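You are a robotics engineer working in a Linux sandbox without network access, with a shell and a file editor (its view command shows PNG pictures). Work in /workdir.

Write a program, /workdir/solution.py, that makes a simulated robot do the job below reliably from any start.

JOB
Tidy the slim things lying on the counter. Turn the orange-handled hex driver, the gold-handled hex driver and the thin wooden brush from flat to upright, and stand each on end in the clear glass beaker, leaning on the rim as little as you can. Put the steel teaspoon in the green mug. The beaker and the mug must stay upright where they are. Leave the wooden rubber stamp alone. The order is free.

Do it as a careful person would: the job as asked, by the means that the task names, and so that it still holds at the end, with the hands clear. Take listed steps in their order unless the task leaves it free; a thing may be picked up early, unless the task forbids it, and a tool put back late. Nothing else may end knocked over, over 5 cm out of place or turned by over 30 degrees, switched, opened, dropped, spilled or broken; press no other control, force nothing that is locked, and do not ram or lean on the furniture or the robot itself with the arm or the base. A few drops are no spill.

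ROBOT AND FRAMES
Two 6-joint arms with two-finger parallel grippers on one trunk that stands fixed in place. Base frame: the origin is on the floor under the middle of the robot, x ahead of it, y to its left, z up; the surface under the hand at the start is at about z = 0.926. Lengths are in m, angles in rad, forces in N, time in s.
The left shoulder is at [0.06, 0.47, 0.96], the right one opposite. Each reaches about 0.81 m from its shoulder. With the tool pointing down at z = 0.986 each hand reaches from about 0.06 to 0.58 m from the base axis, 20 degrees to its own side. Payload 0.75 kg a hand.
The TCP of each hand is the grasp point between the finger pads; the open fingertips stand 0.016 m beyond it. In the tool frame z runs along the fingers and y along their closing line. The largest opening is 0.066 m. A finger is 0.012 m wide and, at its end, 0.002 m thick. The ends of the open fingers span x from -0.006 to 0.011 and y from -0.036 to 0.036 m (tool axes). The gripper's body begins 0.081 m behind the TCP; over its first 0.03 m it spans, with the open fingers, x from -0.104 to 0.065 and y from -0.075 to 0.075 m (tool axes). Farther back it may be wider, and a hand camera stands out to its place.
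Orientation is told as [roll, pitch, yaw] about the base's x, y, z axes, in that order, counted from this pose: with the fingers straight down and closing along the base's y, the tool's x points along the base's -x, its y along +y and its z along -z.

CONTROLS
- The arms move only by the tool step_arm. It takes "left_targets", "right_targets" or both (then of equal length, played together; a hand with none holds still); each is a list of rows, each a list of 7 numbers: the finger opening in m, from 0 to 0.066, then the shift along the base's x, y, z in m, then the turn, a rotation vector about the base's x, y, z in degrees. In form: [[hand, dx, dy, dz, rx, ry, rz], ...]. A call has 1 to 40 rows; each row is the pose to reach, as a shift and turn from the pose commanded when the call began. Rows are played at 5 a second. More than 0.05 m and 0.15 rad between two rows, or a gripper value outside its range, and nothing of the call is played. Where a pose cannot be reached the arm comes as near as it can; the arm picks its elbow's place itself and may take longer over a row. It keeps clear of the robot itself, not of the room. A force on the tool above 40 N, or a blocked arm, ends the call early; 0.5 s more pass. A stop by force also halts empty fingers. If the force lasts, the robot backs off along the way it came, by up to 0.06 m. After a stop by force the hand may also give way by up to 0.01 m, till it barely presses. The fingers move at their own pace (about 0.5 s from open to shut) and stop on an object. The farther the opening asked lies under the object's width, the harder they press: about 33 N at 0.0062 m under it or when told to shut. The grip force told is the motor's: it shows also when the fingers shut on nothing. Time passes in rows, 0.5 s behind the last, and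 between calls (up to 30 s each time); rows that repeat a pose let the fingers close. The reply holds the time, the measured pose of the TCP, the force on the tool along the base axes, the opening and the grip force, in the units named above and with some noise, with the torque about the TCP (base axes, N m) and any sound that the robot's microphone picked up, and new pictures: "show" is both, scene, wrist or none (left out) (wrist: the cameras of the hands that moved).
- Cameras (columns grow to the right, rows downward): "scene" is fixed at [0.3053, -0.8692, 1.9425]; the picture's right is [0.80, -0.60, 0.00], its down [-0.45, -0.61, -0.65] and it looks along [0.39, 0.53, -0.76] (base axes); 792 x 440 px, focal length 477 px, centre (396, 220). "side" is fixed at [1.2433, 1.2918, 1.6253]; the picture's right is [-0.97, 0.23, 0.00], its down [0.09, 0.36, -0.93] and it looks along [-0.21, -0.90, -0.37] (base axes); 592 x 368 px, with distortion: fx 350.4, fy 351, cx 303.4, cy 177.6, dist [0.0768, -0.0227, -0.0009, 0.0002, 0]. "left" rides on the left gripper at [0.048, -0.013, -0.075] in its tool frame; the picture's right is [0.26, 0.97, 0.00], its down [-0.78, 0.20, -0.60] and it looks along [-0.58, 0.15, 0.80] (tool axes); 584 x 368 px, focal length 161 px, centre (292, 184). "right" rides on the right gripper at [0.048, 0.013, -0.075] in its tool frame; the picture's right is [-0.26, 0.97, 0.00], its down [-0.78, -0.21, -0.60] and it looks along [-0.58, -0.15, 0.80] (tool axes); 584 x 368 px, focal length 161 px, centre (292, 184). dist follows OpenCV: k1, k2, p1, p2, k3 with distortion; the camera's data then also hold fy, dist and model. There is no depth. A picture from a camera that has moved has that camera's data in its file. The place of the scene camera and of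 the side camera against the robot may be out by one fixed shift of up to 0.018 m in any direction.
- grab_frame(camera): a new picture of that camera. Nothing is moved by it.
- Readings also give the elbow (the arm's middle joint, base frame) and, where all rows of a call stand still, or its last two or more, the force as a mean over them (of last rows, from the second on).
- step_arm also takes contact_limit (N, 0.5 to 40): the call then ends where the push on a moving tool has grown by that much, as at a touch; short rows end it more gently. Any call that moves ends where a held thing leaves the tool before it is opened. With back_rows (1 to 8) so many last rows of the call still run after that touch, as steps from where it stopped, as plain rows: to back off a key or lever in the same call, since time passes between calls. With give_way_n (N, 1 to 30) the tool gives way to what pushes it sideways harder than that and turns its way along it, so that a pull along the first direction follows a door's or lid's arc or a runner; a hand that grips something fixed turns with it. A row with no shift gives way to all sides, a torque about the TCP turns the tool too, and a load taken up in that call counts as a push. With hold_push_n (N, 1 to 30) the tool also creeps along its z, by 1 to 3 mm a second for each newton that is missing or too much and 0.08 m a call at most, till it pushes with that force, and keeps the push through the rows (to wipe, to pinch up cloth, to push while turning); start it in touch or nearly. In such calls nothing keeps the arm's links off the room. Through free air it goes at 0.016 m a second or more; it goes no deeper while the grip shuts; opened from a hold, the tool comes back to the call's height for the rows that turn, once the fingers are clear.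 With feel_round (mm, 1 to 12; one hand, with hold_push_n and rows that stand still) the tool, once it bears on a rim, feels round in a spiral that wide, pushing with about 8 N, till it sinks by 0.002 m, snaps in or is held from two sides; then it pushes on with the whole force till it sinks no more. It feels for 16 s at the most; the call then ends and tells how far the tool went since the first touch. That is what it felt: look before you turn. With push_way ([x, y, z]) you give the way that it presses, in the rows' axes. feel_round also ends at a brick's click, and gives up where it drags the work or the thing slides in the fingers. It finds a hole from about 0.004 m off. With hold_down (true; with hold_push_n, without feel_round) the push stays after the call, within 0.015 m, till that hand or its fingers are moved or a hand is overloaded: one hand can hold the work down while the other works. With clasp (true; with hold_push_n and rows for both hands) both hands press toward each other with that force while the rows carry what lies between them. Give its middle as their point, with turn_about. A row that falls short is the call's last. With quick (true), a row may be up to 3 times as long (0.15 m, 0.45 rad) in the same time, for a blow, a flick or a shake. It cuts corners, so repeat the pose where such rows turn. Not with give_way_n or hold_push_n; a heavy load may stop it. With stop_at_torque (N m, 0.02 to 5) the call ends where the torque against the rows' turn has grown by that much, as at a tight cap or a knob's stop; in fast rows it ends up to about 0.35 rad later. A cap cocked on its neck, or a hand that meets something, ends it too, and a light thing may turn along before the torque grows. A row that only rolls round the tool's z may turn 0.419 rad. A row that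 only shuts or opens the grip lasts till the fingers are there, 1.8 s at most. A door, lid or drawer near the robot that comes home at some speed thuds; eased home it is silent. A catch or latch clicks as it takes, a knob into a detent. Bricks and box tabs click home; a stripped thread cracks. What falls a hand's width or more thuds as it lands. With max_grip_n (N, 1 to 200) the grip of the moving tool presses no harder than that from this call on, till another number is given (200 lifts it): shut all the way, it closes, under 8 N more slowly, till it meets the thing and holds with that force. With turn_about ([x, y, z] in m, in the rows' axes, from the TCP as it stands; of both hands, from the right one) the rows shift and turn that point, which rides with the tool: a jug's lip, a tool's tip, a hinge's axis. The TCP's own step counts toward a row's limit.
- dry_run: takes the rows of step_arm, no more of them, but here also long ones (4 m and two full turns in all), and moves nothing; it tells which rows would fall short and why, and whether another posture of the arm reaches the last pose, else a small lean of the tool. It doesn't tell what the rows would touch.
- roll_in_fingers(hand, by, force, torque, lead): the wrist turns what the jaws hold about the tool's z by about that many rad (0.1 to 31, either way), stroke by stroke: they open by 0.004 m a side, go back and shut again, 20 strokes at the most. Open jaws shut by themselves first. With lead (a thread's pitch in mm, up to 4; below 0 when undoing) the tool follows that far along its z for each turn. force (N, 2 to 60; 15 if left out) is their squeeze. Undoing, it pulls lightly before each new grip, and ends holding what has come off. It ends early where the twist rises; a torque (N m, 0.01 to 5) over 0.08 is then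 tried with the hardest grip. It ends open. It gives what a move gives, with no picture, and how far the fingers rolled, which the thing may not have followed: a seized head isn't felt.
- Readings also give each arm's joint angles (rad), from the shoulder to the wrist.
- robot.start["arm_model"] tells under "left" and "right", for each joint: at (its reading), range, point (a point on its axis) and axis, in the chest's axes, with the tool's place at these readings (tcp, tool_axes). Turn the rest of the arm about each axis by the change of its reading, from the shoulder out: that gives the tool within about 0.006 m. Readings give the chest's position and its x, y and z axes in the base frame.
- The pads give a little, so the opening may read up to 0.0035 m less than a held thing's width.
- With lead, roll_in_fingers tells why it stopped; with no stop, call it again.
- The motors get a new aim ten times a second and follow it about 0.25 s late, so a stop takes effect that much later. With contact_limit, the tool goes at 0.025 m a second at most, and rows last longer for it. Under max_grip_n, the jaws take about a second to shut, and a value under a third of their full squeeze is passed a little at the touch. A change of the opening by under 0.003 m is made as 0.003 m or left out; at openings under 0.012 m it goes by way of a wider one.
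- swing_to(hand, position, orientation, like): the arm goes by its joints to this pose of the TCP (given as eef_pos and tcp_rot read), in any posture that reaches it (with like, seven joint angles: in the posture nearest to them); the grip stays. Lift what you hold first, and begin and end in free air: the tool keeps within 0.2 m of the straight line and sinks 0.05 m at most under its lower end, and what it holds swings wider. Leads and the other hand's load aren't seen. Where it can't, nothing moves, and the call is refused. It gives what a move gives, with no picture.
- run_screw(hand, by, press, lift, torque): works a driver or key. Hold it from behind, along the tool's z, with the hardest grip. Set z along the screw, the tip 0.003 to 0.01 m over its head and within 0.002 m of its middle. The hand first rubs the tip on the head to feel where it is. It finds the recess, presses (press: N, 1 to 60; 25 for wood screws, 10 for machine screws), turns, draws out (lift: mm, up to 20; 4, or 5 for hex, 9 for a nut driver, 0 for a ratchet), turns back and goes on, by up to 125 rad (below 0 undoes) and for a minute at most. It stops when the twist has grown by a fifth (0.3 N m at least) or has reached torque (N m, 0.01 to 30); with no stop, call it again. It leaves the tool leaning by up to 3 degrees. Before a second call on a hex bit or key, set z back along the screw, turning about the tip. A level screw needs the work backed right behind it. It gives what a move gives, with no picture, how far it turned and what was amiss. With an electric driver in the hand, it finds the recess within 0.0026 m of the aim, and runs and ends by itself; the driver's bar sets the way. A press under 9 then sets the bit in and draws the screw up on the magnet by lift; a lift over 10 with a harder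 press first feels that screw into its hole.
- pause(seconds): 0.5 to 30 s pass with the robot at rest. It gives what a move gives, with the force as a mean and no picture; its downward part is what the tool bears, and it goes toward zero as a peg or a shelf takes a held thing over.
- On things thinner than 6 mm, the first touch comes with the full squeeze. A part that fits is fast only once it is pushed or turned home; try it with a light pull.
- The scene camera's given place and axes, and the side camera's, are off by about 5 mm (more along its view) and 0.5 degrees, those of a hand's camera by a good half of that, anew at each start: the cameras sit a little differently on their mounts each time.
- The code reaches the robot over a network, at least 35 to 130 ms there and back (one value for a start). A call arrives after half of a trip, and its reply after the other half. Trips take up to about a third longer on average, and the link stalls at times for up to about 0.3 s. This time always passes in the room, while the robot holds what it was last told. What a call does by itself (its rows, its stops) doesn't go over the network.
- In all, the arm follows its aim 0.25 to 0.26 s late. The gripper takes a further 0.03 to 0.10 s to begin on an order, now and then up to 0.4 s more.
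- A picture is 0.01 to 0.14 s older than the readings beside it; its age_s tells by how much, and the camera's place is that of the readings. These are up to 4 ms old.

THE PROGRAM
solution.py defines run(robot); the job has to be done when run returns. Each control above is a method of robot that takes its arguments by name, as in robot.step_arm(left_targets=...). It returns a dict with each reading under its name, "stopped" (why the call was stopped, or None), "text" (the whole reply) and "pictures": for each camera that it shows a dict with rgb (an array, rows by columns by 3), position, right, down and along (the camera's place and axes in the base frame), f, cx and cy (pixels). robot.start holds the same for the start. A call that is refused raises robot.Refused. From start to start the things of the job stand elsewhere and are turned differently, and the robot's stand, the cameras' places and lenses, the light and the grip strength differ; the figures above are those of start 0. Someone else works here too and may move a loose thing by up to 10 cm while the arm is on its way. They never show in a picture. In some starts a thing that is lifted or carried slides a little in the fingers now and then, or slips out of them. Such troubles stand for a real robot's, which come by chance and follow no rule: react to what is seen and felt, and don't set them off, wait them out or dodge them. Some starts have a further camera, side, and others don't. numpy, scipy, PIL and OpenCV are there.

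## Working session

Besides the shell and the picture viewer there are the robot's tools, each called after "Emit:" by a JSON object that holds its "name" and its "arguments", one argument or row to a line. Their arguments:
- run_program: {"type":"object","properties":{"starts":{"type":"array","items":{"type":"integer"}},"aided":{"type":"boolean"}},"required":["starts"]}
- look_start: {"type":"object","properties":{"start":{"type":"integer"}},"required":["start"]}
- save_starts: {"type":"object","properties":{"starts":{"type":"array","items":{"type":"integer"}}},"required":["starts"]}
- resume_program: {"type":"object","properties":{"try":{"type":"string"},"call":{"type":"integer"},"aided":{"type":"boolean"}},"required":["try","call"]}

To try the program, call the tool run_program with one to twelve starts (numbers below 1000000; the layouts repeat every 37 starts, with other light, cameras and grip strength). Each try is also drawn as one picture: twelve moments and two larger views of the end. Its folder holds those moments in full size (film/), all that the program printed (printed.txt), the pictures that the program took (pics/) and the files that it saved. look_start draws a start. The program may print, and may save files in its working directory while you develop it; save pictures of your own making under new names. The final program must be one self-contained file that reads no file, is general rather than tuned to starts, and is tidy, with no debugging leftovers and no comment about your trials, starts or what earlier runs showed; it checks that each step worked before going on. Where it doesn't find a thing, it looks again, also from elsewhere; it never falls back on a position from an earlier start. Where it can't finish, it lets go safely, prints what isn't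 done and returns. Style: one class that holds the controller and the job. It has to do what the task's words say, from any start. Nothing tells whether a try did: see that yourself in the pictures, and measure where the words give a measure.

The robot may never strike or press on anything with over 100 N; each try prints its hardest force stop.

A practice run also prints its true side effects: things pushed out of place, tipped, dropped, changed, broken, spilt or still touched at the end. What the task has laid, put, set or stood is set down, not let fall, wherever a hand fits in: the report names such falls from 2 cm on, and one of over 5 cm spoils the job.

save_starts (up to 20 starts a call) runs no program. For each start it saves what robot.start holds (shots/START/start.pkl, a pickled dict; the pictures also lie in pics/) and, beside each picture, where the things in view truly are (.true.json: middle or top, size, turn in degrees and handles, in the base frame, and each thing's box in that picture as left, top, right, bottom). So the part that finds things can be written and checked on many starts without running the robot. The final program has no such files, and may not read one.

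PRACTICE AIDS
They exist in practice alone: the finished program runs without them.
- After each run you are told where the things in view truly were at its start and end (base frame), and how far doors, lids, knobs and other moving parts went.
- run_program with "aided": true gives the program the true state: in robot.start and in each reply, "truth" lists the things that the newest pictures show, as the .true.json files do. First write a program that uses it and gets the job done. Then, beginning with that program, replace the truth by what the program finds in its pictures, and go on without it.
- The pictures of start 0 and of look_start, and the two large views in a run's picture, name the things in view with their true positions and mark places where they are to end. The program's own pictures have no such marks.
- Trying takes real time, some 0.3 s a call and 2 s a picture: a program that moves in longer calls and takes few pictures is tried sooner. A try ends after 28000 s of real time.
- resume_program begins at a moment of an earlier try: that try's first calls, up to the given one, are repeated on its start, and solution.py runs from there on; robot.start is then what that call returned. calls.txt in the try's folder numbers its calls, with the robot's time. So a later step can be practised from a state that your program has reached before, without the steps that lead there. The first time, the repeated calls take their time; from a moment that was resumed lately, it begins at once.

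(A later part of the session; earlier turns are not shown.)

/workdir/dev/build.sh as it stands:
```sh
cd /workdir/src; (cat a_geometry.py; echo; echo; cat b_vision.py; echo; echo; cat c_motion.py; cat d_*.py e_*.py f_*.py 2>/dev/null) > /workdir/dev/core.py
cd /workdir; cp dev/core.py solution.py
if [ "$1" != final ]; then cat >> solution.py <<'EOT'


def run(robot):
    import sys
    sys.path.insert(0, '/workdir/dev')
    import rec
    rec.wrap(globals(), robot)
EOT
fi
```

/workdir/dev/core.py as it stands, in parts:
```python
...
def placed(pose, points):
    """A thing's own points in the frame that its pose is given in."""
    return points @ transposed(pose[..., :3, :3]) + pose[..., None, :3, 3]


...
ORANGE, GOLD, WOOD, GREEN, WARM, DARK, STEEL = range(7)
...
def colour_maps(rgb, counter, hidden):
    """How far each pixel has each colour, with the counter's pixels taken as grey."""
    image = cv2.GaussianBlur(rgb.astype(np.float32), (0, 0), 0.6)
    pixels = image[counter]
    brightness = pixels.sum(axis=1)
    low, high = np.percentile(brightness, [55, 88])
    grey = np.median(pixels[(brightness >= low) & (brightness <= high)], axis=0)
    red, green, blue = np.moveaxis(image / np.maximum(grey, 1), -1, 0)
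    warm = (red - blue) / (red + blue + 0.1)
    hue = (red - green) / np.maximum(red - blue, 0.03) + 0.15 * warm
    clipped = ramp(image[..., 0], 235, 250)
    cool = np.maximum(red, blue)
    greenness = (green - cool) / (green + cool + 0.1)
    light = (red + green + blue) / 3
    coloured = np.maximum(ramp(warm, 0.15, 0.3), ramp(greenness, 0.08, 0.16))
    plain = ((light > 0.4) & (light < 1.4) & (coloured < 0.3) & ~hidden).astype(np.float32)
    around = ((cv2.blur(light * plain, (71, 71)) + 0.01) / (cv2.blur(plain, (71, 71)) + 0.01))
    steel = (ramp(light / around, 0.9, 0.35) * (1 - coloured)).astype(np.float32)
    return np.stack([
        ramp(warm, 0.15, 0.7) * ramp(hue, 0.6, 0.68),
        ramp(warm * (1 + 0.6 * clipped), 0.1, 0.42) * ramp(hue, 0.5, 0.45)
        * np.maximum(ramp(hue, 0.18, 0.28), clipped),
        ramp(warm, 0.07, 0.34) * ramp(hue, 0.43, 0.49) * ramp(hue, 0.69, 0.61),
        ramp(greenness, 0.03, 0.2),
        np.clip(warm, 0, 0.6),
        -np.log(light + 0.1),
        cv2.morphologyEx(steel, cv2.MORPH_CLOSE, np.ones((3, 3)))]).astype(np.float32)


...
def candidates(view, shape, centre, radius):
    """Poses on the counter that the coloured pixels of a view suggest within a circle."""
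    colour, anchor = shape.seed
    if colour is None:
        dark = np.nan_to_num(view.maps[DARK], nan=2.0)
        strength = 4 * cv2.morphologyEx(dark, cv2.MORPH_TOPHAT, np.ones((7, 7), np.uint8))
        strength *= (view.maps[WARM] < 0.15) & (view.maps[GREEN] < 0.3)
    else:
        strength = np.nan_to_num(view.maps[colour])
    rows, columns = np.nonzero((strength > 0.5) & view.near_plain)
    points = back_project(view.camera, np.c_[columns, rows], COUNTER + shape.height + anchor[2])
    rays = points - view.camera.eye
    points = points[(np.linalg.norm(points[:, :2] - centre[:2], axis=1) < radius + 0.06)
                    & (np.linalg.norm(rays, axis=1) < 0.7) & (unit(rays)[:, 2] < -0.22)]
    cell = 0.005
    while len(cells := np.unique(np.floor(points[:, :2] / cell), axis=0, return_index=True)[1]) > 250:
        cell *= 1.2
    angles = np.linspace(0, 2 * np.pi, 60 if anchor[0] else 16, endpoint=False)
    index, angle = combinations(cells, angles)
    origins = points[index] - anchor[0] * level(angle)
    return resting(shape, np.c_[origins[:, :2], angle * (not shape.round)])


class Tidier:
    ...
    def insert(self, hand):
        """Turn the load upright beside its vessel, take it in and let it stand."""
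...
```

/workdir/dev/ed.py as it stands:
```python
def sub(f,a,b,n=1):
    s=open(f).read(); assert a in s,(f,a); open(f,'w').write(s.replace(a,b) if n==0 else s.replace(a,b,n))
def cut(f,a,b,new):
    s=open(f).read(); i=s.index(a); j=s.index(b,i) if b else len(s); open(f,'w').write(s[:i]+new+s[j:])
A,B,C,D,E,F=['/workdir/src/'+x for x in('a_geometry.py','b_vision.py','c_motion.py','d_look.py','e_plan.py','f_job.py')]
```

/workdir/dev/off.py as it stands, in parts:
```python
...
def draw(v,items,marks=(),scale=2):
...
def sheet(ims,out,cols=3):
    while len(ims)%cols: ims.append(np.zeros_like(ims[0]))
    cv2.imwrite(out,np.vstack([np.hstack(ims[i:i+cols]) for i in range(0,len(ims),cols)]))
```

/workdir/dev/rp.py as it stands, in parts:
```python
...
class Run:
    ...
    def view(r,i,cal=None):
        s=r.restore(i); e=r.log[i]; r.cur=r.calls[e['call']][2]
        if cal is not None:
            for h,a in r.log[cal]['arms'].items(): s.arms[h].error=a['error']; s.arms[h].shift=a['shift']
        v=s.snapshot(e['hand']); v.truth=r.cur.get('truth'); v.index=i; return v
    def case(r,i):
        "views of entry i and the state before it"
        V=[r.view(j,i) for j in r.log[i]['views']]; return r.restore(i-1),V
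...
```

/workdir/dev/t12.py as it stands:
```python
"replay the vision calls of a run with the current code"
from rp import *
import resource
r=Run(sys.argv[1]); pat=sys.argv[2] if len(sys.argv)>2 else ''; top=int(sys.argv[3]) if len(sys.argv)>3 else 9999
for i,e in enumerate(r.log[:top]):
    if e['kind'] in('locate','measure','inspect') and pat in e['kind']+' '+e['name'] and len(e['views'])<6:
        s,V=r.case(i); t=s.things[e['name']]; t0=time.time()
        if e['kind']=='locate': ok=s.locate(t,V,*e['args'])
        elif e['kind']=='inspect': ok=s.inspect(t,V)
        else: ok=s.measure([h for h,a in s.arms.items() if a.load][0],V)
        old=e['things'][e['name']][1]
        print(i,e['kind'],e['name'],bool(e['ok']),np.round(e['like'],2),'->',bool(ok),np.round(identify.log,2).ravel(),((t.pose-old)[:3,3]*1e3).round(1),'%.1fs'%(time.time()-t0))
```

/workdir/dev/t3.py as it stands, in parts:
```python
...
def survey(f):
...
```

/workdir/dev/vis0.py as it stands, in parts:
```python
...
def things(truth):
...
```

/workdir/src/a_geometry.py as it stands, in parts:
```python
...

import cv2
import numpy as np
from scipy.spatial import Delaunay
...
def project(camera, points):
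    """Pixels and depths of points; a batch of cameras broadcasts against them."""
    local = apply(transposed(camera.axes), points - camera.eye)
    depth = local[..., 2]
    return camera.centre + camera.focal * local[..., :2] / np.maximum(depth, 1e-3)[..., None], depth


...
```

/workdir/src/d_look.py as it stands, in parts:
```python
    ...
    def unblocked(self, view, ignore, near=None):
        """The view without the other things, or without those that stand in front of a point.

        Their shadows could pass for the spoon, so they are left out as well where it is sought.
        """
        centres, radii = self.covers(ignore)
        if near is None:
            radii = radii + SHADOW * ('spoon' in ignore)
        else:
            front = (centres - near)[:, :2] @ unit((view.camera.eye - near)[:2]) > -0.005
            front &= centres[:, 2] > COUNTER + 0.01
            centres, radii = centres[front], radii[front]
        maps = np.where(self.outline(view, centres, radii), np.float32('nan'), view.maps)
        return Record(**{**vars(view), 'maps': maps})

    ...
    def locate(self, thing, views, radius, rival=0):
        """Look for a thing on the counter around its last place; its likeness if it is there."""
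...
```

View /workdir/dev/a.png

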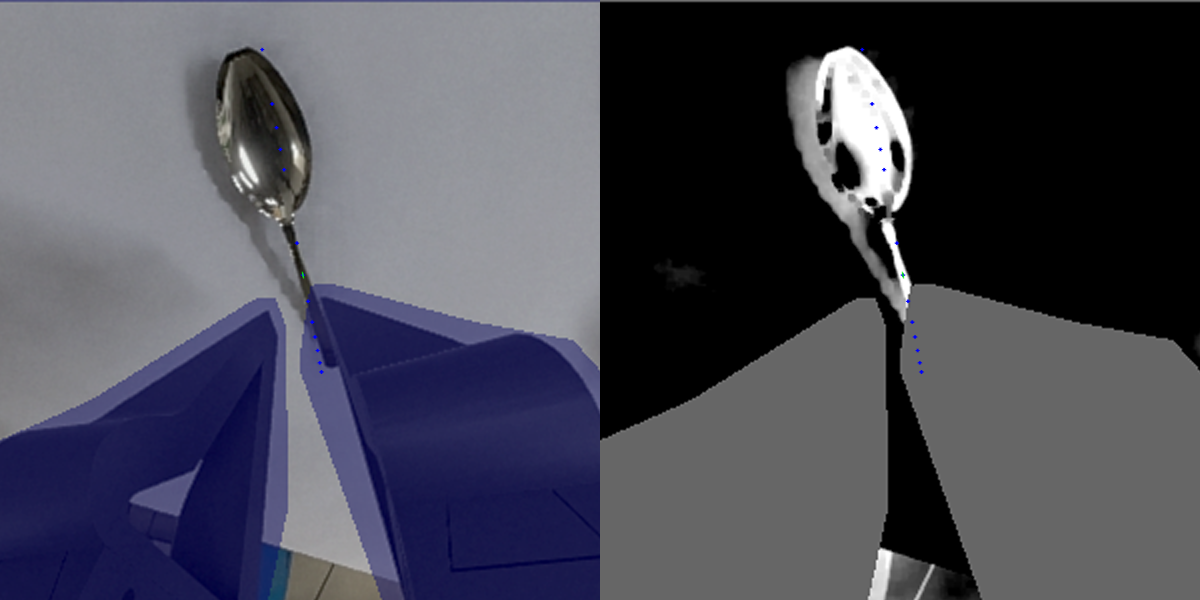

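```bash
cd /workdir; cat > /tmp/e3.py <<'EOF'
from ed import *
sub(B,"np.ones((3, 3)))]).astype(np.float32)","np.ones((3, 3)))]).astype(np.float16)")
sub(B,"dark = np.nan_to_num(view.maps[DARK], nan=2.0)","dark = np.nan_to_num(view.maps[DARK], nan=2.0).astype(np.float32)")
sub(D,"np.float32('nan'), view.maps)","np.float16('nan'), view.maps)")
sub(A,"import cv2\n","import cv2\n")
EOF
PYTHONPATH=dev python /tmp/e3.py; sh dev/build.sh; cd dev; OMP_NUM_THREADS=1 python t12.py 018_start6 "" 70 | cut -c1-150; cd ..; OMP_NUM_THREADS=1 python -c "
import sys,resource,time; sys.path.insert(0,'dev'); sys.argv=['x','cal']
import t3
s,W,T=t3.survey('runs/012_start1/log.pkl')
for n in ('mug','beaker','spoon'): print(s.locate(s.things[n],W,0.8))
print(resource.getrusage(0).ru_maxrss>>10,time.process_time())"; OMP_NUM_THREADS=1 timeout 500 python dev/t8.py 3 4 5 6 7 8 9 10
```

```text
25 locate spoon True [0.93 0.92 1.  ] -> True [0.84 0.62] [ 0.6 -1.2  0. ] 0.0s
27 locate spoon True [0.86 0.75 1.  ] -> True [0.76 0.59] [-0.2  0.5  0. ] 0.0s
30 locate spoon True [0.83 1.   1.  ] -> True [0.63 0.54 0.84 0.54] [-66.8 -86.8   0. ] 0.1s
32 locate orange driver True [0.93 0.72 0.  ] -> True [0.93 0.72] [0. 0. 0.] 0.0s
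34 locate orange driver True [0.93 0.72 0.  ] -> True [0.93 0.72] [0. 0. 0.] 0.0s
37 locate beaker True [0.72 0.49 0.  ] -> True [0.72 0.49] [0. 0. 0.] 0.0s
38 measure orange driver True [0.92 1.04 0.  ] -> True [0.92 1.04] [0. 0. 0.] 0.0s
41 locate beaker True [0.68 0.49 0.  ] -> True [0.68 0.49 0.68 0.49] [0. 0. 0.] 0.2s
42 measure orange driver True [0.77 1.05 0.  ] -> True [0.77 1.05 0.74 1.05] [0. 0. 0.] 0.1s
45 locate beaker True [0.59 0.64 0.  ] -> True [0.59 0.64 0.59 0.64] [0. 0. 0.] 0.2s
46 measure orange driver True [0.68 0.94 0.  ] -> True [0.68 0.94 0.69 0.94] [0. 0. 0.] 0.1s
49 locate beaker True [0.54 0.89 0.  ] -> True [0.54 0.89 0.54 0.89] [0. 0. 0.] 0.2s
50 measure orange driver True [0.6  0.85 0.  ] -> True [0.6  0.85 0.6  0.85] [0. 0. 0.] 0.1s
53 locate beaker False [0.44 0.89 0.  ] -> False [0.44 0.89 0.43 0.89] [0. 0. 0.] 0.2s
56 locate orange driver True [0.88 0.61 0.  ] -> True [0.87 0.61 0.88 0.61] [0. 0. 0.] 0.1s
58 locate beaker True [0.94 0.75 0.  ] -> True [0.94 0.75] [-0.  0.  0.] 0.1s
60 locate beaker True [1.   1.05 0.  ] -> True [1.   1.05] [ 0. -0.  0.] 0.2s
62 locate orange driver True [0.93 0.72 0.  ] -> True [0.93 0.72] [0. 0. 0.] 0.0s
64 locate orange driver True [0.91 0.72 0.  ] -> True [0.91 0.72] [0. 0. 0.] 0.0s
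66 inspect orange driver False [0.   0.48 0.  ] -> False [0.08 0.69] [0. 0. 0.] 0.1s
67 locate orange driver True [0.99 1.   0.  ] -> True [0.99 1.  ] [ 0. -0.  0.] 0.1s
69 inspect orange driver False [0.02 1.48 0.  ] -> False [0.03 1.65] [0. 0. 0.] 0.1s
0.7341267132061478
0.858280475456914
0.8953497870369094
245 14.793413237
3 l 2.7 | l 0.6 | r 3.5 | r 2.2 1s
4 l 4.6 | l 0.3 | r 4.5 | r 3.2 0s
5 r 6.4 s122 p40 r0 flip k0 then l 1.7 | l 0.8 | r 1.7 | r 2.2 4s
6 l 1.8 | l 2.1 | r 0.9 | r 5.4 s70 p-10 r0 k0 then r 2.5 2s
7 l 0.5 | l 0.6 | r 1.1 | r 2.2 0s
8 l 2.9 | l 6.3 | r 5.4 s70 p-20 r0 k0 then l 1.4 | r 6.3 s70 p-30 r0 k0 then r 2.6 4s
9 l 0.3 | l 0.4 | r 1.1 | r 2.3 0s
10 l 0.3 | l 0.6 | r 27.9 s123 p-0 r15 k0 then l 14. then l 0.9 | r 5.0 s70 p-0 r0 k0 then r 2.1 3s
```

Emit:
{"name": "run_program", "arguments": {
  "starts": [40,41,42,43,44,45,46,47]
}}

```text
start 40: the program ran to its end; ended at 469 s after 264 calls; force stops 0; side effects: none; picture: runs/019_start40/film.png
truly, at the start (base frame, m): hex driver middle [0.468, 0.131, 0.934], turned 40.0 degrees; lab beaker middle [0.602, 0.019, 0.973], turned -152.0 degrees; phone stand middle [1.868, -0.408, 0.936], turned 82.0 degrees; hex driver middle [0.545, 0.375, 0.934], turned 3.0 degrees; lacquer brush middle [0.492, -0.12, 0.931], turned 177.0 degrees; teaspoon middle [0.498, -0.233, 0.933], turned 117.0 degrees; mug middle [0.478, -0.023, 0.973], turned -106.0 degrees
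truly, at the end (base frame, m): hex driver middle [0.619, 0.013, 1.012], turned -149.0 degrees; lab beaker middle [0.602, 0.019, 0.973], turned -152.0 degrees; phone stand middle [1.868, -0.408, 0.936], turned 82.0 degrees; hex driver middle [0.599, 0.034, 1.012], turned -149.0 degrees; lacquer brush middle [0.589, 0.006, 1.01], turned 58.0 degrees; teaspoon middle [0.487, 0.02, 0.999], turned -93.0 degrees; mug middle [0.478, -0.023, 0.973], turned -106.0 degrees
truly, parts that move: counter cabinet first top drawer slides from 0 (shut) to 380 (open) mm: 0 at the start, 0 to 0 on the way, 0 at the end
257 spoon: it is not where it was
264 Not done: the spoon is lying, not in the mug.
leans [('ora', 'stand', 0.8), ('gol', 'stand', 1.8), ('bru', 'stand', 1.3), ('spo', 'lying', 90.0)]

start 41: the program ran to its end; ended at 409 s after 255 calls; force stops 0; side effects: none; picture: runs/019_start41/film.png
truly, at the start (base frame, m): hex driver middle [0.487, 0.103, 0.934], turned -99.0 degrees; lab beaker middle [0.444, 0.019, 0.973], turned 90.0 degrees; phone stand middle [1.795, -0.438, 0.936], turned 40.0 degrees; hex driver middle [0.435, 0.206, 0.934], turned 129.0 degrees; lacquer brush middle [0.496, -0.194, 0.931], turned 11.0 degrees; teaspoon middle [0.486, -0.336, 0.933], turned -139.0 degrees; mug middle [0.568, -0.1, 0.973], turned -13.0 degrees
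truly, at the end (base frame, m): hex driver middle [0.457, 0.018, 1.012], turned 168.0 degrees; lab beaker middle [0.444, 0.019, 0.973], turned 90.0 degrees; phone stand middle [1.795, -0.438, 0.936], turned 40.0 degrees; hex driver middle [0.442, 0.039, 1.012], turned 175.0 degrees; lacquer brush middle [0.431, 0.009, 1.01], turned -61.0 degrees; teaspoon middle [0.555, -0.074, 0.997], turned -92.0 degrees; mug middle [0.568, -0.1, 0.973], turned -13.0 degrees
truly, parts that move: counter cabinet first top drawer slides from 0 (shut) to 380 (open) mm: 0 at the start, 0 to 0 on the way, 0 at the end
138 gold driver: it has been moved
143 gold driver: it has been moved
255 Not done: the spoon is lying, not in the mug.
leans [('ora', 'stand', 3.6), ('gol', 'stand', 3.8), ('bru', 'stand', 1.9), ('spo', 'lying', 90.0)]

start 42: the program ran to its end; ended at 525 s after 283 calls; force stops 0; side effects: none; picture: runs/019_start42/film.png
truly, at the start (base frame, m): hex driver middle [0.53, 0.034, 0.934], turned 167.0 degrees; lab beaker middle [0.611, 0.013, 0.973], turned 94.0 degrees; phone stand middle [1.778, -0.445, 0.936], turned -51.0 degrees; hex driver middle [0.526, 0.3, 0.934], turned -28.0 degrees; lacquer brush middle [0.457, -0.225, 0.931], turned -179.0 degrees; teaspoon middle [0.484, -0.362, 0.933], turned 59.0 degrees; mug middle [0.622, -0.137, 0.973], turned -173.0 degrees
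truly, at the end (base frame, m): hex driver middle [0.627, 0.009, 1.012], turned -152.0 degrees; lab beaker middle [0.611, 0.013, 0.973], turned 94.0 degrees; phone stand middle [1.778, -0.445, 0.936], turned -51.0 degrees; hex driver middle [0.609, 0.03, 1.012], turned -150.0 degrees; lacquer brush middle [0.601, 0.002, 1.01], turned -157.0 degrees; teaspoon middle [0.646, -0.111, 0.998], turned -98.0 degrees; mug middle [0.622, -0.137, 0.973], turned -173.0 degrees
83 orange driver: it is not where it was
186 brush: the beaker is not where it was
leans [('ora', 'stand', 5.0), ('gol', 'stand', 0.8), ('bru', 'stand', 1.2), ('spo', 'stand', 21.0)]

start 43: the program ran to its end; ended at 407 s after 245 calls; force stops 0; side effects: none; picture: runs/019_start43/film.png
truly, at the start (base frame, m): hex driver middle [0.58, 0.165, 0.934], turned 138.0 degrees; lab beaker middle [0.549, -0.005, 0.973], turned -99.0 degrees; phone stand middle [1.846, -0.341, 0.936], turned 135.0 degrees; hex driver middle [0.562, 0.324, 0.934], turned -148.0 degrees; lacquer brush middle [0.538, -0.176, 0.931], turned -169.0 degrees; teaspoon middle [0.584, -0.33, 0.933], turned -152.0 degrees; mug middle [0.673, -0.09, 0.973], turned -7.0 degrees
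truly, at the end (base frame, m): hex driver middle [0.564, -0.011, 1.012], turned -115.0 degrees; lab beaker middle [0.549, -0.005, 0.973], turned -99.0 degrees; phone stand middle [1.846, -0.341, 0.936], turned 135.0 degrees; hex driver middle [0.552, 0.01, 1.012], turned -159.0 degrees; lacquer brush middle [0.534, -0.011, 1.01], turned 23.0 degrees; teaspoon middle [0.675, -0.073, 0.999], turned -143.0 degrees; mug middle [0.673, -0.09, 0.973], turned -7.0 degrees
truly, parts that move: counter cabinet first top drawer slides from 0 (shut) to 380 (open) mm: 0 at the start, 0 to 0 on the way, 0 at the end
144 brush: it has been moved
leans [('ora', 'stand', 1.1), ('gol', 'stand', 1.4), ('bru', 'stand', 1.2), ('spo', 'stand', 22.4)]

start 44: the program ran to its end; ended at 434 s after 222 calls; force stops 0; side effects: none; picture: runs/019_start44/film.png
truly, at the start (base frame, m): hex driver middle [0.565, 0.106, 0.934], turned 0.0 degrees; lab beaker middle [0.454, -0.01, 0.973], turned 65.0 degrees; phone stand middle [1.86, -0.362, 0.936], turned -2.0 degrees; hex driver middle [0.58, 0.269, 0.934], turned 55.0 degrees; lacquer brush middle [0.559, -0.227, 0.931], turned -173.0 degrees; teaspoon middle [0.494, -0.31, 0.933], turned -36.0 degrees; mug middle [0.603, -0.07, 0.973], turned 83.0 degrees
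truly, at the end (base frame, m): hex driver middle [0.475, -0.012, 1.012], turned -166.0 degrees; lab beaker middle [0.454, -0.01, 0.973], turned 65.0 degrees; phone stand middle [1.86, -0.362, 0.936], turned -2.0 degrees; hex driver middle [0.451, 0.006, 1.012], turned -120.0 degrees; lacquer brush middle [0.448, -0.025, 1.01], turned 73.0 degrees; teaspoon middle [0.609, -0.066, 0.998], turned -106.0 degrees; mug middle [0.603, -0.07, 0.973], turned 83.0 degrees
55 orange driver: it has been moved
leans [('ora', 'stand', 0.4), ('gol', 'stand', 0.2), ('bru', 'stand', 1.1), ('spo', 'stand', 27.2)]

start 45: the program ran to its end; ended at 484 s after 306 calls; force stops 0; side effects: none; picture: runs/019_start45/film.png
truly, at the start (base frame, m): hex driver middle [0.475, 0.149, 0.934], turned -165.0 degrees; lab beaker middle [0.68, 0.102, 0.973], turned 167.0 degrees; phone stand middle [1.953, -0.338, 0.936], turned 170.0 degrees; hex driver middle [0.657, 0.277, 0.934], turned -41.0 degrees; lacquer brush middle [0.512, -0.254, 0.931], turned 115.0 degrees; teaspoon middle [0.643, -0.301, 0.933], turned -172.0 degrees; mug middle [0.712, -0.165, 0.973], turned -20.0 degrees
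truly, at the end (base frame, m): hex driver middle [0.695, 0.111, 1.012], turned -146.0 degrees; lab beaker middle [0.68, 0.102, 0.973], turned 167.0 degrees; phone stand middle [1.953, -0.338, 0.936], turned 170.0 degrees; hex driver middle [0.681, 0.084, 1.012], turned -53.0 degrees; lacquer brush middle [0.664, 0.109, 1.01], turned -106.0 degrees; teaspoon middle [0.712, -0.143, 0.998], turned -131.0 degrees; mug middle [0.712, -0.165, 0.973], turned -20.0 degrees
169 brush: it has been moved
leans [('ora', 'stand', 1.1), ('gol', 'stand', 0.4), ('bru', 'stand', 0.9), ('spo', 'stand', 29.0)]

start 46: the program ran to its end; ended at 417 s after 230 calls; force stops 1, the hardest at 40 N; side effects: none; picture: runs/019_start46/film.png
truly, at the start (base frame, m): hex driver middle [0.46, 0.146, 0.934], turned 72.0 degrees; lab beaker middle [0.523, 0.048, 0.973], turned 48.0 degrees; phone stand middle [1.825, -0.386, 0.936], turned -79.0 degrees; hex driver middle [0.468, 0.274, 0.934], turned 46.0 degrees; lacquer brush middle [0.584, -0.294, 0.931], turned -97.0 degrees; teaspoon middle [0.486, -0.342, 0.933], turned 49.0 degrees; mug middle [0.466, -0.164, 0.973], turned -134.0 degrees
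truly, at the end (base frame, m): hex driver middle [0.542, 0.046, 1.012], turned -157.0 degrees; lab beaker middle [0.523, 0.048, 0.973], turned 48.0 degrees; phone stand middle [1.825, -0.386, 0.936], turned -79.0 degrees; hex driver middle [0.521, 0.065, 1.012], turned -157.0 degrees; lacquer brush middle [0.515, 0.036, 1.01], turned 156.0 degrees; teaspoon middle [0.381, -0.189, 0.992], turned 106.0 degrees; mug middle [0.367, -0.185, 0.973], turned -135.0 degrees
224 at the end: the right arm stopped (right hand): the force on the tool passed its limit at 40 N (the readings are from after the stop); the commanded p
leans [('ora', 'stand', 0.2), ('gol', 'stand', 0.4), ('bru', 'stand', 1.4), ('spo', 'stand', 19.1)]

start 47: the program ran to its end; ended at 637 s after 372 calls; force stops 0; side effects: none; picture: runs/019_start47/film.png
truly, at the start (base frame, m): hex driver middle [0.58, 0.217, 0.934], turned 105.0 degrees; lab beaker middle [0.595, 0.103, 0.973], turned 40.0 degrees; phone stand middle [1.709, -0.335, 0.936], turned 23.0 degrees; hex driver middle [0.495, 0.352, 0.934], turned -26.0 degrees; lacquer brush middle [0.575, -0.125, 0.931], turned -81.0 degrees; teaspoon middle [0.523, -0.274, 0.933], turned -157.0 degrees; mug middle [0.438, 0.011, 0.973], turned 146.0 degrees
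truly, at the end (base frame, m): hex driver middle [0.595, 0.086, 1.012], turned -106.0 degrees; lab beaker middle [0.595, 0.103, 0.973], turned 40.0 degrees; phone stand middle [1.709, -0.335, 0.936], turned 23.0 degrees; hex driver middle [0.612, 0.112, 1.012], turned -150.0 degrees; lacquer brush middle [0.583, 0.114, 1.01], turned -59.0 degrees; teaspoon middle [0.449, 0.024, 0.998], turned -65.0 degrees; mug middle [0.438, 0.011, 0.973], turned 146.0 degrees
294 spoon: it has slid too far in the fingers
344 spoon: it is not where it was
355 spoon: it has been moved
360 spoon: it has been moved
365 spoon: it has been moved
370 spoon: it has been moved
372 Not done: the spoon is lying, not in the mug.
leans [('ora', 'stand', 0.4), ('gol', 'stand', 0.4), ('bru', 'stand', 1.5), ('spo', 'lying', 90.0)]
```

```bash
cd /workdir; for d in runs/019_*; do tail -1 $d/trace.txt; done; sed -n '/plan spoon/,$p' runs/019_start46/trace.txt | cut -c1-230; tail -22 runs/019_start46/calls.txt | tr '\n' ';'; cat runs/019_start46/printed.txt
```

```text
264 clock {'swing_to': (58, 298), 'step_arm': (131, 2237), 'grab_frame': (75, 144)} wall 2720 cpu 43 sim 469.2 rss 262 began 06:37:47
255 clock {'swing_to': (62, 290), 'step_arm': (123, 2031), 'grab_frame': (70, 123)} wall 2483 cpu 39 sim 408.7 rss 260 began 06:36:29
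283 clock {'swing_to': (35, 181), 'step_arm': (169, 2741), 'grab_frame': (79, 129)} wall 3097 cpu 47 sim 525.0 rss 259 began 06:36:28
245 clock {'swing_to': (35, 207), 'step_arm': (139, 2123), 'grab_frame': (71, 128)} wall 2492 cpu 36 sim 407.4 rss 258 began 06:37:45
222 clock {'swing_to': (18, 96), 'step_arm': (130, 2306), 'grab_frame': (74, 177)} wall 2618 cpu 40 sim 433.5 rss 258 began 06:36:27
306 clock {'swing_to': (81, 436), 'step_arm': (149, 2280), 'grab_frame': (76, 124)} wall 2881 cpu 43 sim 484.0 rss 256 began 06:37:44
230 clock {'swing_to': (35, 174), 'step_arm': (124, 2211), 'grab_frame': (71, 120)} wall 2541 cpu 37 sim 416.9 rss 246 began 06:36:29
372 clock {'swing_to': (54, 278), 'step_arm': (222, 3110), 'grab_frame': (96, 156)} wall 3612 cpu 68 sim 636.5 rss 269 began 06:37:45
173 plan spoon right 2.3 s98 p15 r0  
175 grip left 0.066 0.066 tipz 277.8
176 grip right 0.026 0.0248 tipz 146.3
178 #109 locate spoon True [0.85 0.62] [ 0.5318 -0.2952  0.933 ] [-0.677 -0.736  0.   ]
180 glide right [ 0.458 -0.376  0.962] err [ 0.8  0.1 -0.6] [-0.1 -0.  -0.3] tipz 20.0 F [-0.2, -0.7, 3.6]
181 #111 locate spoon True [0.88 0.7 ] [ 0.5323 -0.2961  0.933 ] [-0.688 -0.726  0.   ]
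182 grip right 0.017 0.0168 tipz 18.4
184 glide right [ 0.46  -0.372  0.947] err [ 0.2 -0.6 -0.6] [-0.1  0.   0.1] tipz 4.5 F [1.1, -0.6, 6.5]
186 glide right [ 0.461 -0.372  0.94 ] err [ 1.4 -1.4  2.4] [-0.2 -0.3 -0.1] tipz 0.7 F [6.4, -4.1, 18.0]
187 grip right 0.0 0.0066 tipz 0.5
188 glide right [ 0.457 -0.375  0.987] err [-0.4  0.5 -2. ] [-0.2  0.1 -0.1] tipz 43.6 F [0.1, 1.0, -9.9]
192 #114 locate mug False [0.   0.32 0.68 0.3 ] [ 0.4774 -0.1552  0.926 ] [-0.707 -0.707  0.   ]
192 #115 locate mug True [0. 1. 1. 1.] [ 0.3784 -0.1776  0.926 ] [-0.707 -0.707  0.   ]
192 #116 measure spoon True [0.71 0.75 0.77 0.75] tip in thing [99.6  0.1 -7.4] pitch 13.5 yaw 0.1 foot [ 34.1  60.3 105.5] lean [ 1.5 -0.5]
203 #119 locate mug True [0.73 0.81] [ 0.3789 -0.1752  0.926 ] [-0.707 -0.707  0.   ]
203 #120 measure spoon True [0.77 0.62] tip in thing [102.3  -1.1  -8.5] pitch 13.6 yaw -0.5 foot [  5.7 -75.3 102.9] lean [0.8 0.6]
205 glide right [ 0.381 -0.182  1.145] err [ 0.9  0.4 -0.4] [-0.  -0.1 -0.2] tipz 211.9 F [-14.2, -2.8, -5.5]
207 #123 locate mug True [0.7  0.8  0.73 0.8 ] [ 0.3791 -0.1756  0.926 ] [-0.707 -0.707  0.   ]
207 #124 measure spoon True [0.44 0.33 0.73 0.57] tip in thing [103.8   0.3 -10.9] pitch 4.1 yaw 2.7 foot [ 10.3 -17.6 111.6] lean [-4.4  9. ]
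209 glide right [ 0.38  -0.181  1.144] err [-0.4 -0.4 -1.2] [-0.2  0.2  0.2] tipz 212.5 F [-1.8, 1.3, 3.0]
211 #127 locate mug True [0.73 0.8 ] [ 0.3788 -0.1757  0.926 ] [-0.707 -0.707  0.   ]
211 #128 measure spoon True [0.53 0.33 0.59 0.33] tip in thing [103.6   0.4 -10.7] pitch 4.9 yaw 2.8 foot [ -0.4   1.2 108.8] lean [ 0.2 -0.7]
212 glide right [ 0.379 -0.182  1.041] err [-0.4  0.6 -1.2] [-0.7 -0.3  0. ] tipz 109.2 F [2.5, -0.2, 5.7]
213 grip right 0.0186 0.0186 tipz 107.6
214 glide right [ 0.386 -0.23   1.045] err [-0.4  0.   0.1] [-0.6 -0.3  0. ] tipz 114.1 F [-1.7, 1.9, -8.2]
216 #131 inspect spoon False [0.   1.17 0.51 1.  ] [ 0.379  -0.1763  0.9317] [-0.006  0.012  1.   ]
219 #133 inspect spoon False [0. 0.] [ 0.379  -0.1763  0.9317] [-0.006  0.012  1.   ]
219 #134 locate spoon False [0.32 0.38] [ 0.379  -0.1763  0.9317] [-0.006  0.012  1.   ]
221 #136 inspect spoon True [0.57 1.  ] foot [20.9 -5.3  8.2] lean [-19.6  21.2]
221 #137 locate spoon False [0.43 1.  ] [ 0.3997 -0.1811  0.9342] [-0.342  0.371  0.863]
223 #139 inspect spoon True [0.49 0.64] foot [ -4.7 -26.2  10.8] lean [-6.9 17.4]
223 #140 locate spoon False [0.41 1.  ] [ 0.3741 -0.2019  0.9368] [-0.12   0.304  0.945]
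224 PRINT at the end: the right arm stopped (right hand): the force on the tool passed its limit at 40 N (the readings are from after the stop); the commanded pose is now the measured one
230 clock {'swing_to': (35, 174), 'step_arm': (124, 2211), 'grab_frame': (71, 120)} wall 2541 cpu 37 sim 416.9 rss 246 began 06:36:29
209 380.0 s step_arm;210 380.1 s grab_frame;211 380.1 s grab_frame;212 384.6 s step_arm;213 386.0 s step_arm;214 388.8 s step_arm;215 388.8 s grab_frame;216 388.9 s grab_frame;217 393.8 s step_arm;218 399.9 s step_arm;219 399.9 s grab_frame;220 404.5 s step_arm;221 404.6 s grab_frame;222 408.6 s step_arm;223 408.7 s grab_frame;224 410.1 s swing_to;225 410.9 s swing_to;226 411.8 s swing_to;227 412.6 s swing_to;228 413.5 s swing_to;229 414.4 s swing_to;230 416.9 s step_arm;224 at the end: the right arm stopped (right hand): the force on the tool passed its limit at 40 N (the readings are from after the stop); the commanded p
leans [('ora', 'stand', 0.2), ('gol', 'stand', 0.4), ('bru', 'stand', 1.4), ('spo', 'stand', 19.1)]
```

View /workdir/runs/019_start46/film.png

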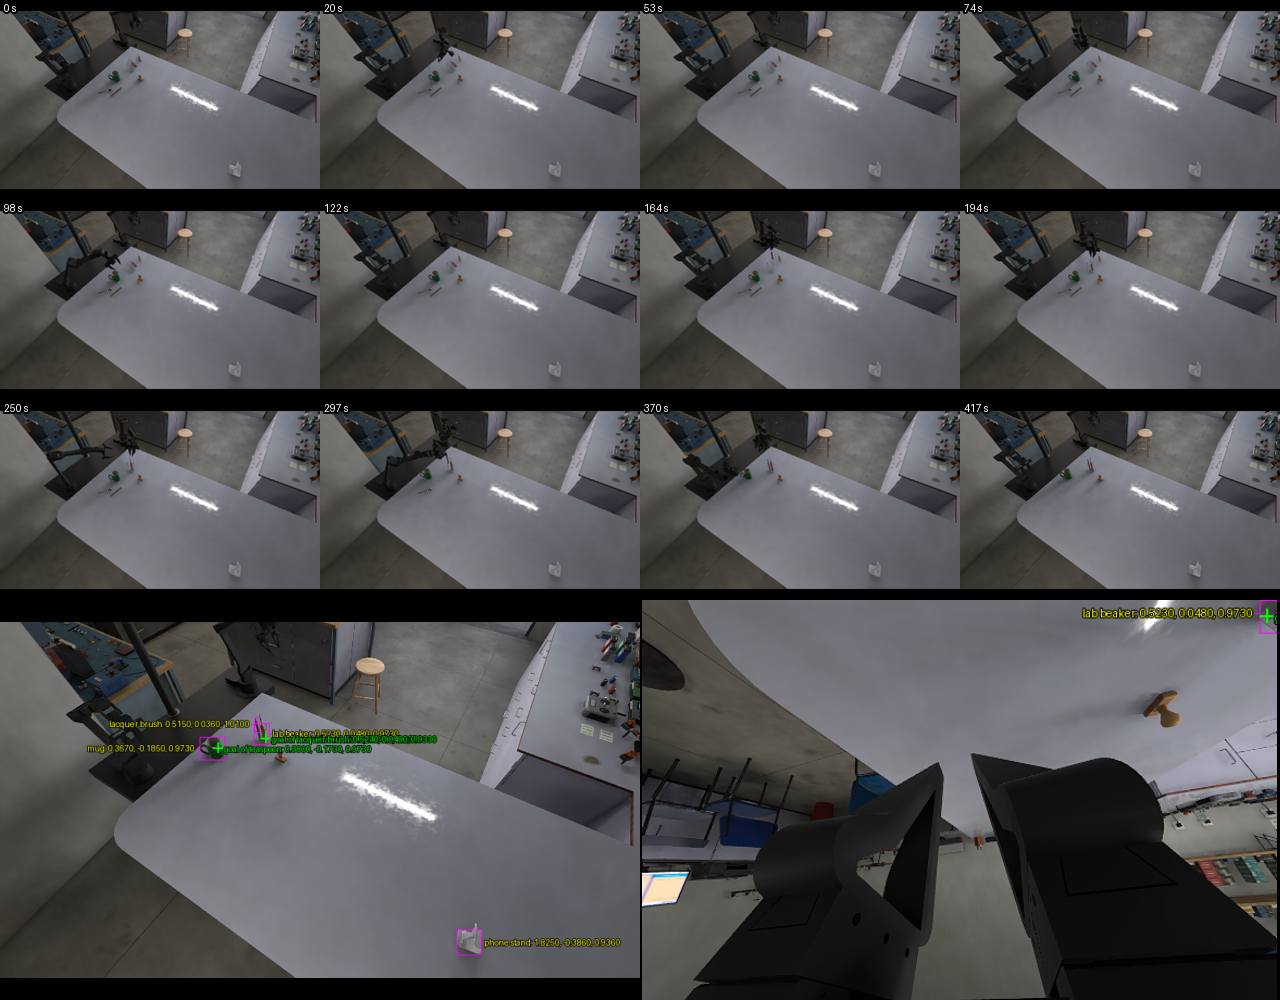

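```bash
cd /workdir; for n in 41 42 43 44 45; do echo "== $n"; grep -B3 -A1 PRINT runs/019_start$n/trace.txt | grep -v "Not done" | cut -c1-150 | head -24; done; for n in 40 41 47; do echo "== $n"; sed -n '/inspect spoon/,$p' runs/019_start$n/trace.txt | grep -v "glide\|grip" | cut -c1-150 | head -16; done
```

```text
== 41
135 grip right 0.066 0.0661 tipz 272.8
136 grip left 0.026 0.0255 tipz 124.7
138 #56 locate gold driver True [0.   0.79 0.94 0.75] [0.526  0.1981 0.934 ] [-0.729 -0.685  0.   ]
138 PRINT gold driver: it has been moved
139 glide left [0.377 0.164 0.989] err [-0.2 -0.3 -1.5] [-0.   0.1 -0.2] tipz 46.8 F [1.2, -0.5, 4.1]
--
140 grip right 0.066 0.0661 tipz 275.2
141 grip left 0.026 0.0255 tipz 46.5
143 #58 locate gold driver True [0.   0.72 0.88 0.59] [0.5388 0.1743 0.934 ] [-0.72  -0.694  0.   ]
143 PRINT gold driver: it has been moved
144 glide left [0.419 0.119 0.992] err [-0.9 -0.2  0.7] [ 0.1  0.1 -0.1] tipz 51.2 F [12.8, -14.6, 2.0]
--
251 #133 locate spoon True [0.54 0.46] [0.2316 0.0775 0.933 ] [ 0.301 -0.954  0.   ]
254 #135 inspect spoon True [0.73 0.89] foot [-22.7  -8.2  14.1] lean [12.6 24.2]
254 #136 locate spoon True [0.72 0.7 ] [ 0.8647 -0.0972  0.933 ] [ 0.999 -0.039  0.   ]
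255 clock {'swing_to': (62, 290), 'step_arm': (123, 2031), 'grab_frame': (70, 123)} wall 2483 cpu 39 sim 408.7 rss 260 began 06:36:29
== 42
81 grip right 0.0145 0.0143 tipz 2.4
82 glide right [0.4   0.051 0.982] err [ 0.4 -1.2 -1.9] [ 0.   0.2 -0.2] tipz 39.3 F [8.5, 16.6, -1.7]
83 #30 locate orange driver False [0.61 0.24] [0.5462 0.1116 0.934 ] [-0.924 -0.383  0.   ]
83 PRINT orange driver: it is not where it was
86 #32 locate orange driver True [1. 1.] [0.5478 0.1141 0.934 ] [-0.924 -0.383  0.   ]
--
181 glide right [ 0.394 -0.228  0.988] err [ 0.5 -1.1  0.5] [ 0.2 -0.  -0.2] tipz 46.0 F [0.9, -0.9, -9.2]
186 #96 locate beaker False [0.32 0.16 0.32 0.16] [0.6044 0.0126 0.926 ] [1. 0. 0.]
186 #97 locate beaker False [0.45 0.3  0.45 0.3 ] [0.6044 0.0126 0.926 ] [1. 0. 0.]
186 PRINT brush: the beaker is not where it was
191 glide right [ 0.459 -0.235  0.953] err [-0.5 -1.4 -1.5] [-0.3  0.2  0.1] tipz 9.1 F [-11.4, -7.0, -1.5]
== 43
141 grip left 0.066 0.0659 tipz 277.8
142 grip right 0.026 0.0261 tipz 254.0
144 #80 locate brush True [0.   0.77 0.93 0.71] [ 0.5791 -0.2449  0.9315] [-0.967 -0.254  0.   ]
144 PRINT brush: it has been moved
145 glide right [ 0.469 -0.189  0.989] err [-1.   0.3 -2.1] [-0.4  0.3  0.1] tipz 46.1 F [7.8, 4.7, -4.1]
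== 44
52 grip right 0.066 0.066 tipz 278.6
53 grip left 0.026 0.026 tipz 274.6
55 #25 locate orange driver True [0.   0.85 0.92 0.69] [0.4783 0.0717 0.934 ] [-0.066  0.998  0.   ]
55 PRINT orange driver: it has been moved
56 glide left [0.556 0.18  0.986] err [ 0.8 -0.7  0.1] [-0.2 -0.1 -0.1] tipz 46.7 F [-17.6, 6.0, -3.4]
== 45
166 #89 locate brush True [0.95 1.  ] [ 0.5413 -0.3169  0.9315] [-0.433  0.902  0.   ]
168 glide right [ 0.515 -0.261  0.964] err [-0.3 -0.2 -3.7] [-0.   0.3  0.1] tipz 16.8 F [-22.7, -6.8, -5.9]
169 #91 locate brush True [0.   0.95 0.67 0.41] [ 0.5994 -0.2577  0.9315] [-0.365  0.931  0.   ]
169 PRINT brush: it has been moved
170 glide right [ 0.52  -0.274  0.992] err [-0.2  0.7  0.6] [-0.1 -0.2  0.2] tipz 49.2 F [-2.6, -0.5, -9.4]
== 40
242 #132 inspect spoon False [0.11 1.21 0.32 1.35] [ 0.4827 -0.012   0.932 ] [-0.002  0.001  1.   ]
245 #134 inspect spoon False [0. 0.] [ 0.4827 -0.012   0.932 ] [-0.002  0.001  1.   ]
245 #135 locate spoon False [0.22 0.21] [ 0.4827 -0.012   0.932 ] [-0.002  0.001  1.   ]
248 #137 inspect spoon False [0. 0.] [ 0.4827 -0.012   0.932 ] [-0.002  0.001  1.   ]
248 #138 locate spoon False [0.22 0.21] [ 0.4827 -0.012   0.932 ] [-0.002  0.001  1.   ]
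251 #140 inspect spoon False [0. 0.] [ 0.4827 -0.012   0.932 ] [-0.002  0.001  1.   ]
251 #141 locate spoon True [0.91 0.89] [ 0.1542 -0.6766  0.933 ] [-0.148 -0.989  0.   ]
253 #143 inspect spoon False [0. 0.] [ 0.1542 -0.6766  0.933 ] [-0.148 -0.989  0.   ]
253 #144 locate spoon True [0.68 0.61] [ 0.1235 -0.7487  0.933 ] [0.43  0.903 0.   ]
253 plan spoon right 4.5 s98 p15 r7  
257 #146 locate spoon False [0.06 0.62 0.52 0.49] [ 0.1235 -0.7487  0.933 ] [0.43  0.903 0.   ]
257 PRINT spoon: it is not where it was
260 #148 locate spoon True [0.68 0.67] [ 0.3783 -1.2386  0.933 ] [-0.334 -0.943  0.   ]
263 #150 locate spoon True [0.67 0.67] [ 0.3788 -1.2382  0.933 ] [-0.337 -0.941  0.   ]
264 PRINT Not done: the spoon is lying, not in the mug.
264 clock {'swing_to': (58, 298), 'step_arm': (131, 2237), 'grab_frame': (75, 144)} wall 2720 cpu 43 sim 469.2 rss 262 began 06:37:47
== 41
248 #130 inspect spoon False [-0.06  1.39  0.37  1.61] [ 0.5487 -0.0976  0.9321] [-0.     0.008  1.   ]
251 #132 inspect spoon False [0.42 0.29] [ 0.5487 -0.0976  0.9321] [-0.     0.008  1.   ]
251 #133 locate spoon True [0.54 0.46] [0.2316 0.0775 0.933 ] [ 0.301 -0.954  0.   ]
254 #135 inspect spoon True [0.73 0.89] foot [-22.7  -8.2  14.1] lean [12.6 24.2]
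254 #136 locate spoon True [0.72 0.7 ] [ 0.8647 -0.0972  0.933 ] [ 0.999 -0.039  0.   ]
255 PRINT Not done: the spoon is lying, not in the mug.
255 clock {'swing_to': (62, 290), 'step_arm': (123, 2031), 'grab_frame': (70, 123)} wall 2483 cpu 39 sim 408.7 rss 260 began 06:36:29
== 47
334 #162 inspect spoon False [0.   1.24 0.53 1.64] [0.4569 0.0067 0.9464] [-0.01  -0.026  1.   ]
337 #164 inspect spoon True [0.67 1.  ] foot [ -3.9 -23.2  14.4] lean [10.3 29.5]
337 #165 locate spoon False [0.39 0.16] [ 0.4526 -0.0212  0.9404] [0.179 0.514 0.839]
340 #167 inspect spoon True [0.51 1.18] foot [-17.5 -15.6  11.7] lean [16.5 24.7]
340 #168 locate spoon True [0.65 0.95] [0.2934 0.7811 0.933 ] [ 0.097 -0.995  0.   ]
340 plan spoon left 2.2 s98 p15 r0  
344 #170 locate spoon False [0.   0.62 0.22 0.87] [0.2934 0.7811 0.933 ] [ 0.097 -0.995  0.   ]
344 PRINT spoon: it is not where it was
347 #172 locate spoon False [0.4  0.54] [0.2934 0.7811 0.933 ] [ 0.097 -0.995  0.   ]
349 #174 locate spoon True [0.58 0.46] [0.2954 0.628  0.933 ] [-0.99  -0.139  0.   ]
351 #176 locate spoon True [0.65 0.91] [0.6408 0.8054 0.933 ] [0.146 0.989 0.   ]
351 plan spoon left 10.4 s70 p-41 r-32  shift
355 #178 locate spoon True [0.16 0.87 0.66 1.  ] [0.5318 0.9595 0.933 ] [-0.239  0.971  0.   ]
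355 PRINT spoon: it has been moved
356 plan spoon left 11.1 s70 p-41 r-32  shift
360 #180 locate spoon True [0.   0.87 0.69 0.95] [0.4855 0.9489 0.933 ] [-0.237  0.971  0.   ]
```

```bash
cd /workdir/dev; cat > /tmp/v.py <<'EOF'
import sys; sys.path.insert(0,'/workdir/dev')
from rp import *
r=Run('019_start46')
for i in range(221,226):
    n,k,rep,e=r.calls[i]
    if rep and 'right_eef_pos' in rep: print(i+1,n,rep['right_eef_pos'],rep['right_joint angles'],rep['right_wrist_force'],rep['stopped'] and rep['text'][:60], k.get('like'))
ims=[]
for n in range(40,48):
    r=Run('019_start%d'%n); i=[j for j,e in enumerate(r.log) if e['kind']=='inspect' and e['name']=='spoon'][0]
    print(n,i,np.round(r.log[i]['like'],2))
    s,V=r.case(i); p=r.log[i]['things']['spoon'][1]; mug=s.things['mug'].pose
    for v in V:
        c=project(v.camera,placed(mug,np.array([[0,0,0.09]])))[0][0]; im=draw(v,[('spoon',p,'')] if r.log[i]['ok'] else [],[],2)
        x,y=int(np.clip(c[0]-100,0,384))*2,int(np.clip(c[1]-100,0,168))*2; ims.append(im[y:y+400,x:x+400])
sheet(ims,'/workdir/dev/a.png',4)
EOF
OMP_NUM_THREADS=1 python /tmp/v.py
```

```text
222 step_arm [0.5472, -0.2308, 1.0522] [0.169, 0.82, 0.0, 0.572, 0.934, 1.855, 0.929] [-23.0, -4.6, -5.1] None None
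224 swing_to [0.547, -0.2413, 1.0598] [0.159, 0.761, 0.0, 0.632, 0.88, 1.829, 0.876] [-32.5, -4.9, -10.4] time: 410.1
left_eef_pos: [0.3354, 0.4699, 1.2171]
left_tcp_ [0.1526028573391092, 0.6561260205770495, 0.0, 0.6605755186709807, 0.8514323594954318, 1.8177574813928035, 0.8468583104617304]
225 swing_to [0.547, -0.2416, 1.0595] [0.159, 0.761, 0.0, 0.63, 0.876, 1.829, 0.876] [12.1, 1.8, 3.3] None [0.159, 0.731740466184912, 0.0, 0.6255000000000001, 0.8795000000000001, 1.8265, 0.876]
226 swing_to [0.5412, -0.2575, 1.082] [0.147, 0.654, 0.0, 0.709, 0.803, 1.799, 0.806] [34.2, 5.3, 9.4] None [0.14352469742032928, 0.6035951726295208, 0.0, 0.7150383201076809, 0.8024197089930174, 1.7941171412030714, 0.7987587103157765]
40 132 [0.11 1.21 0.32 1.35]
41 130 [-0.06  1.39  0.37  1.61]
42 154 [0.   0.99 0.63 1.14]
43 137 [0.18 0.99 0.81 1.64]
44 136 [0.   1.28 0.44 1.61]
45 150 [0.19 0.95 0.72 1.15]
46 131 [0.   1.17 0.51 1.  ]
47 162 [0.   1.24 0.53 1.64]
```

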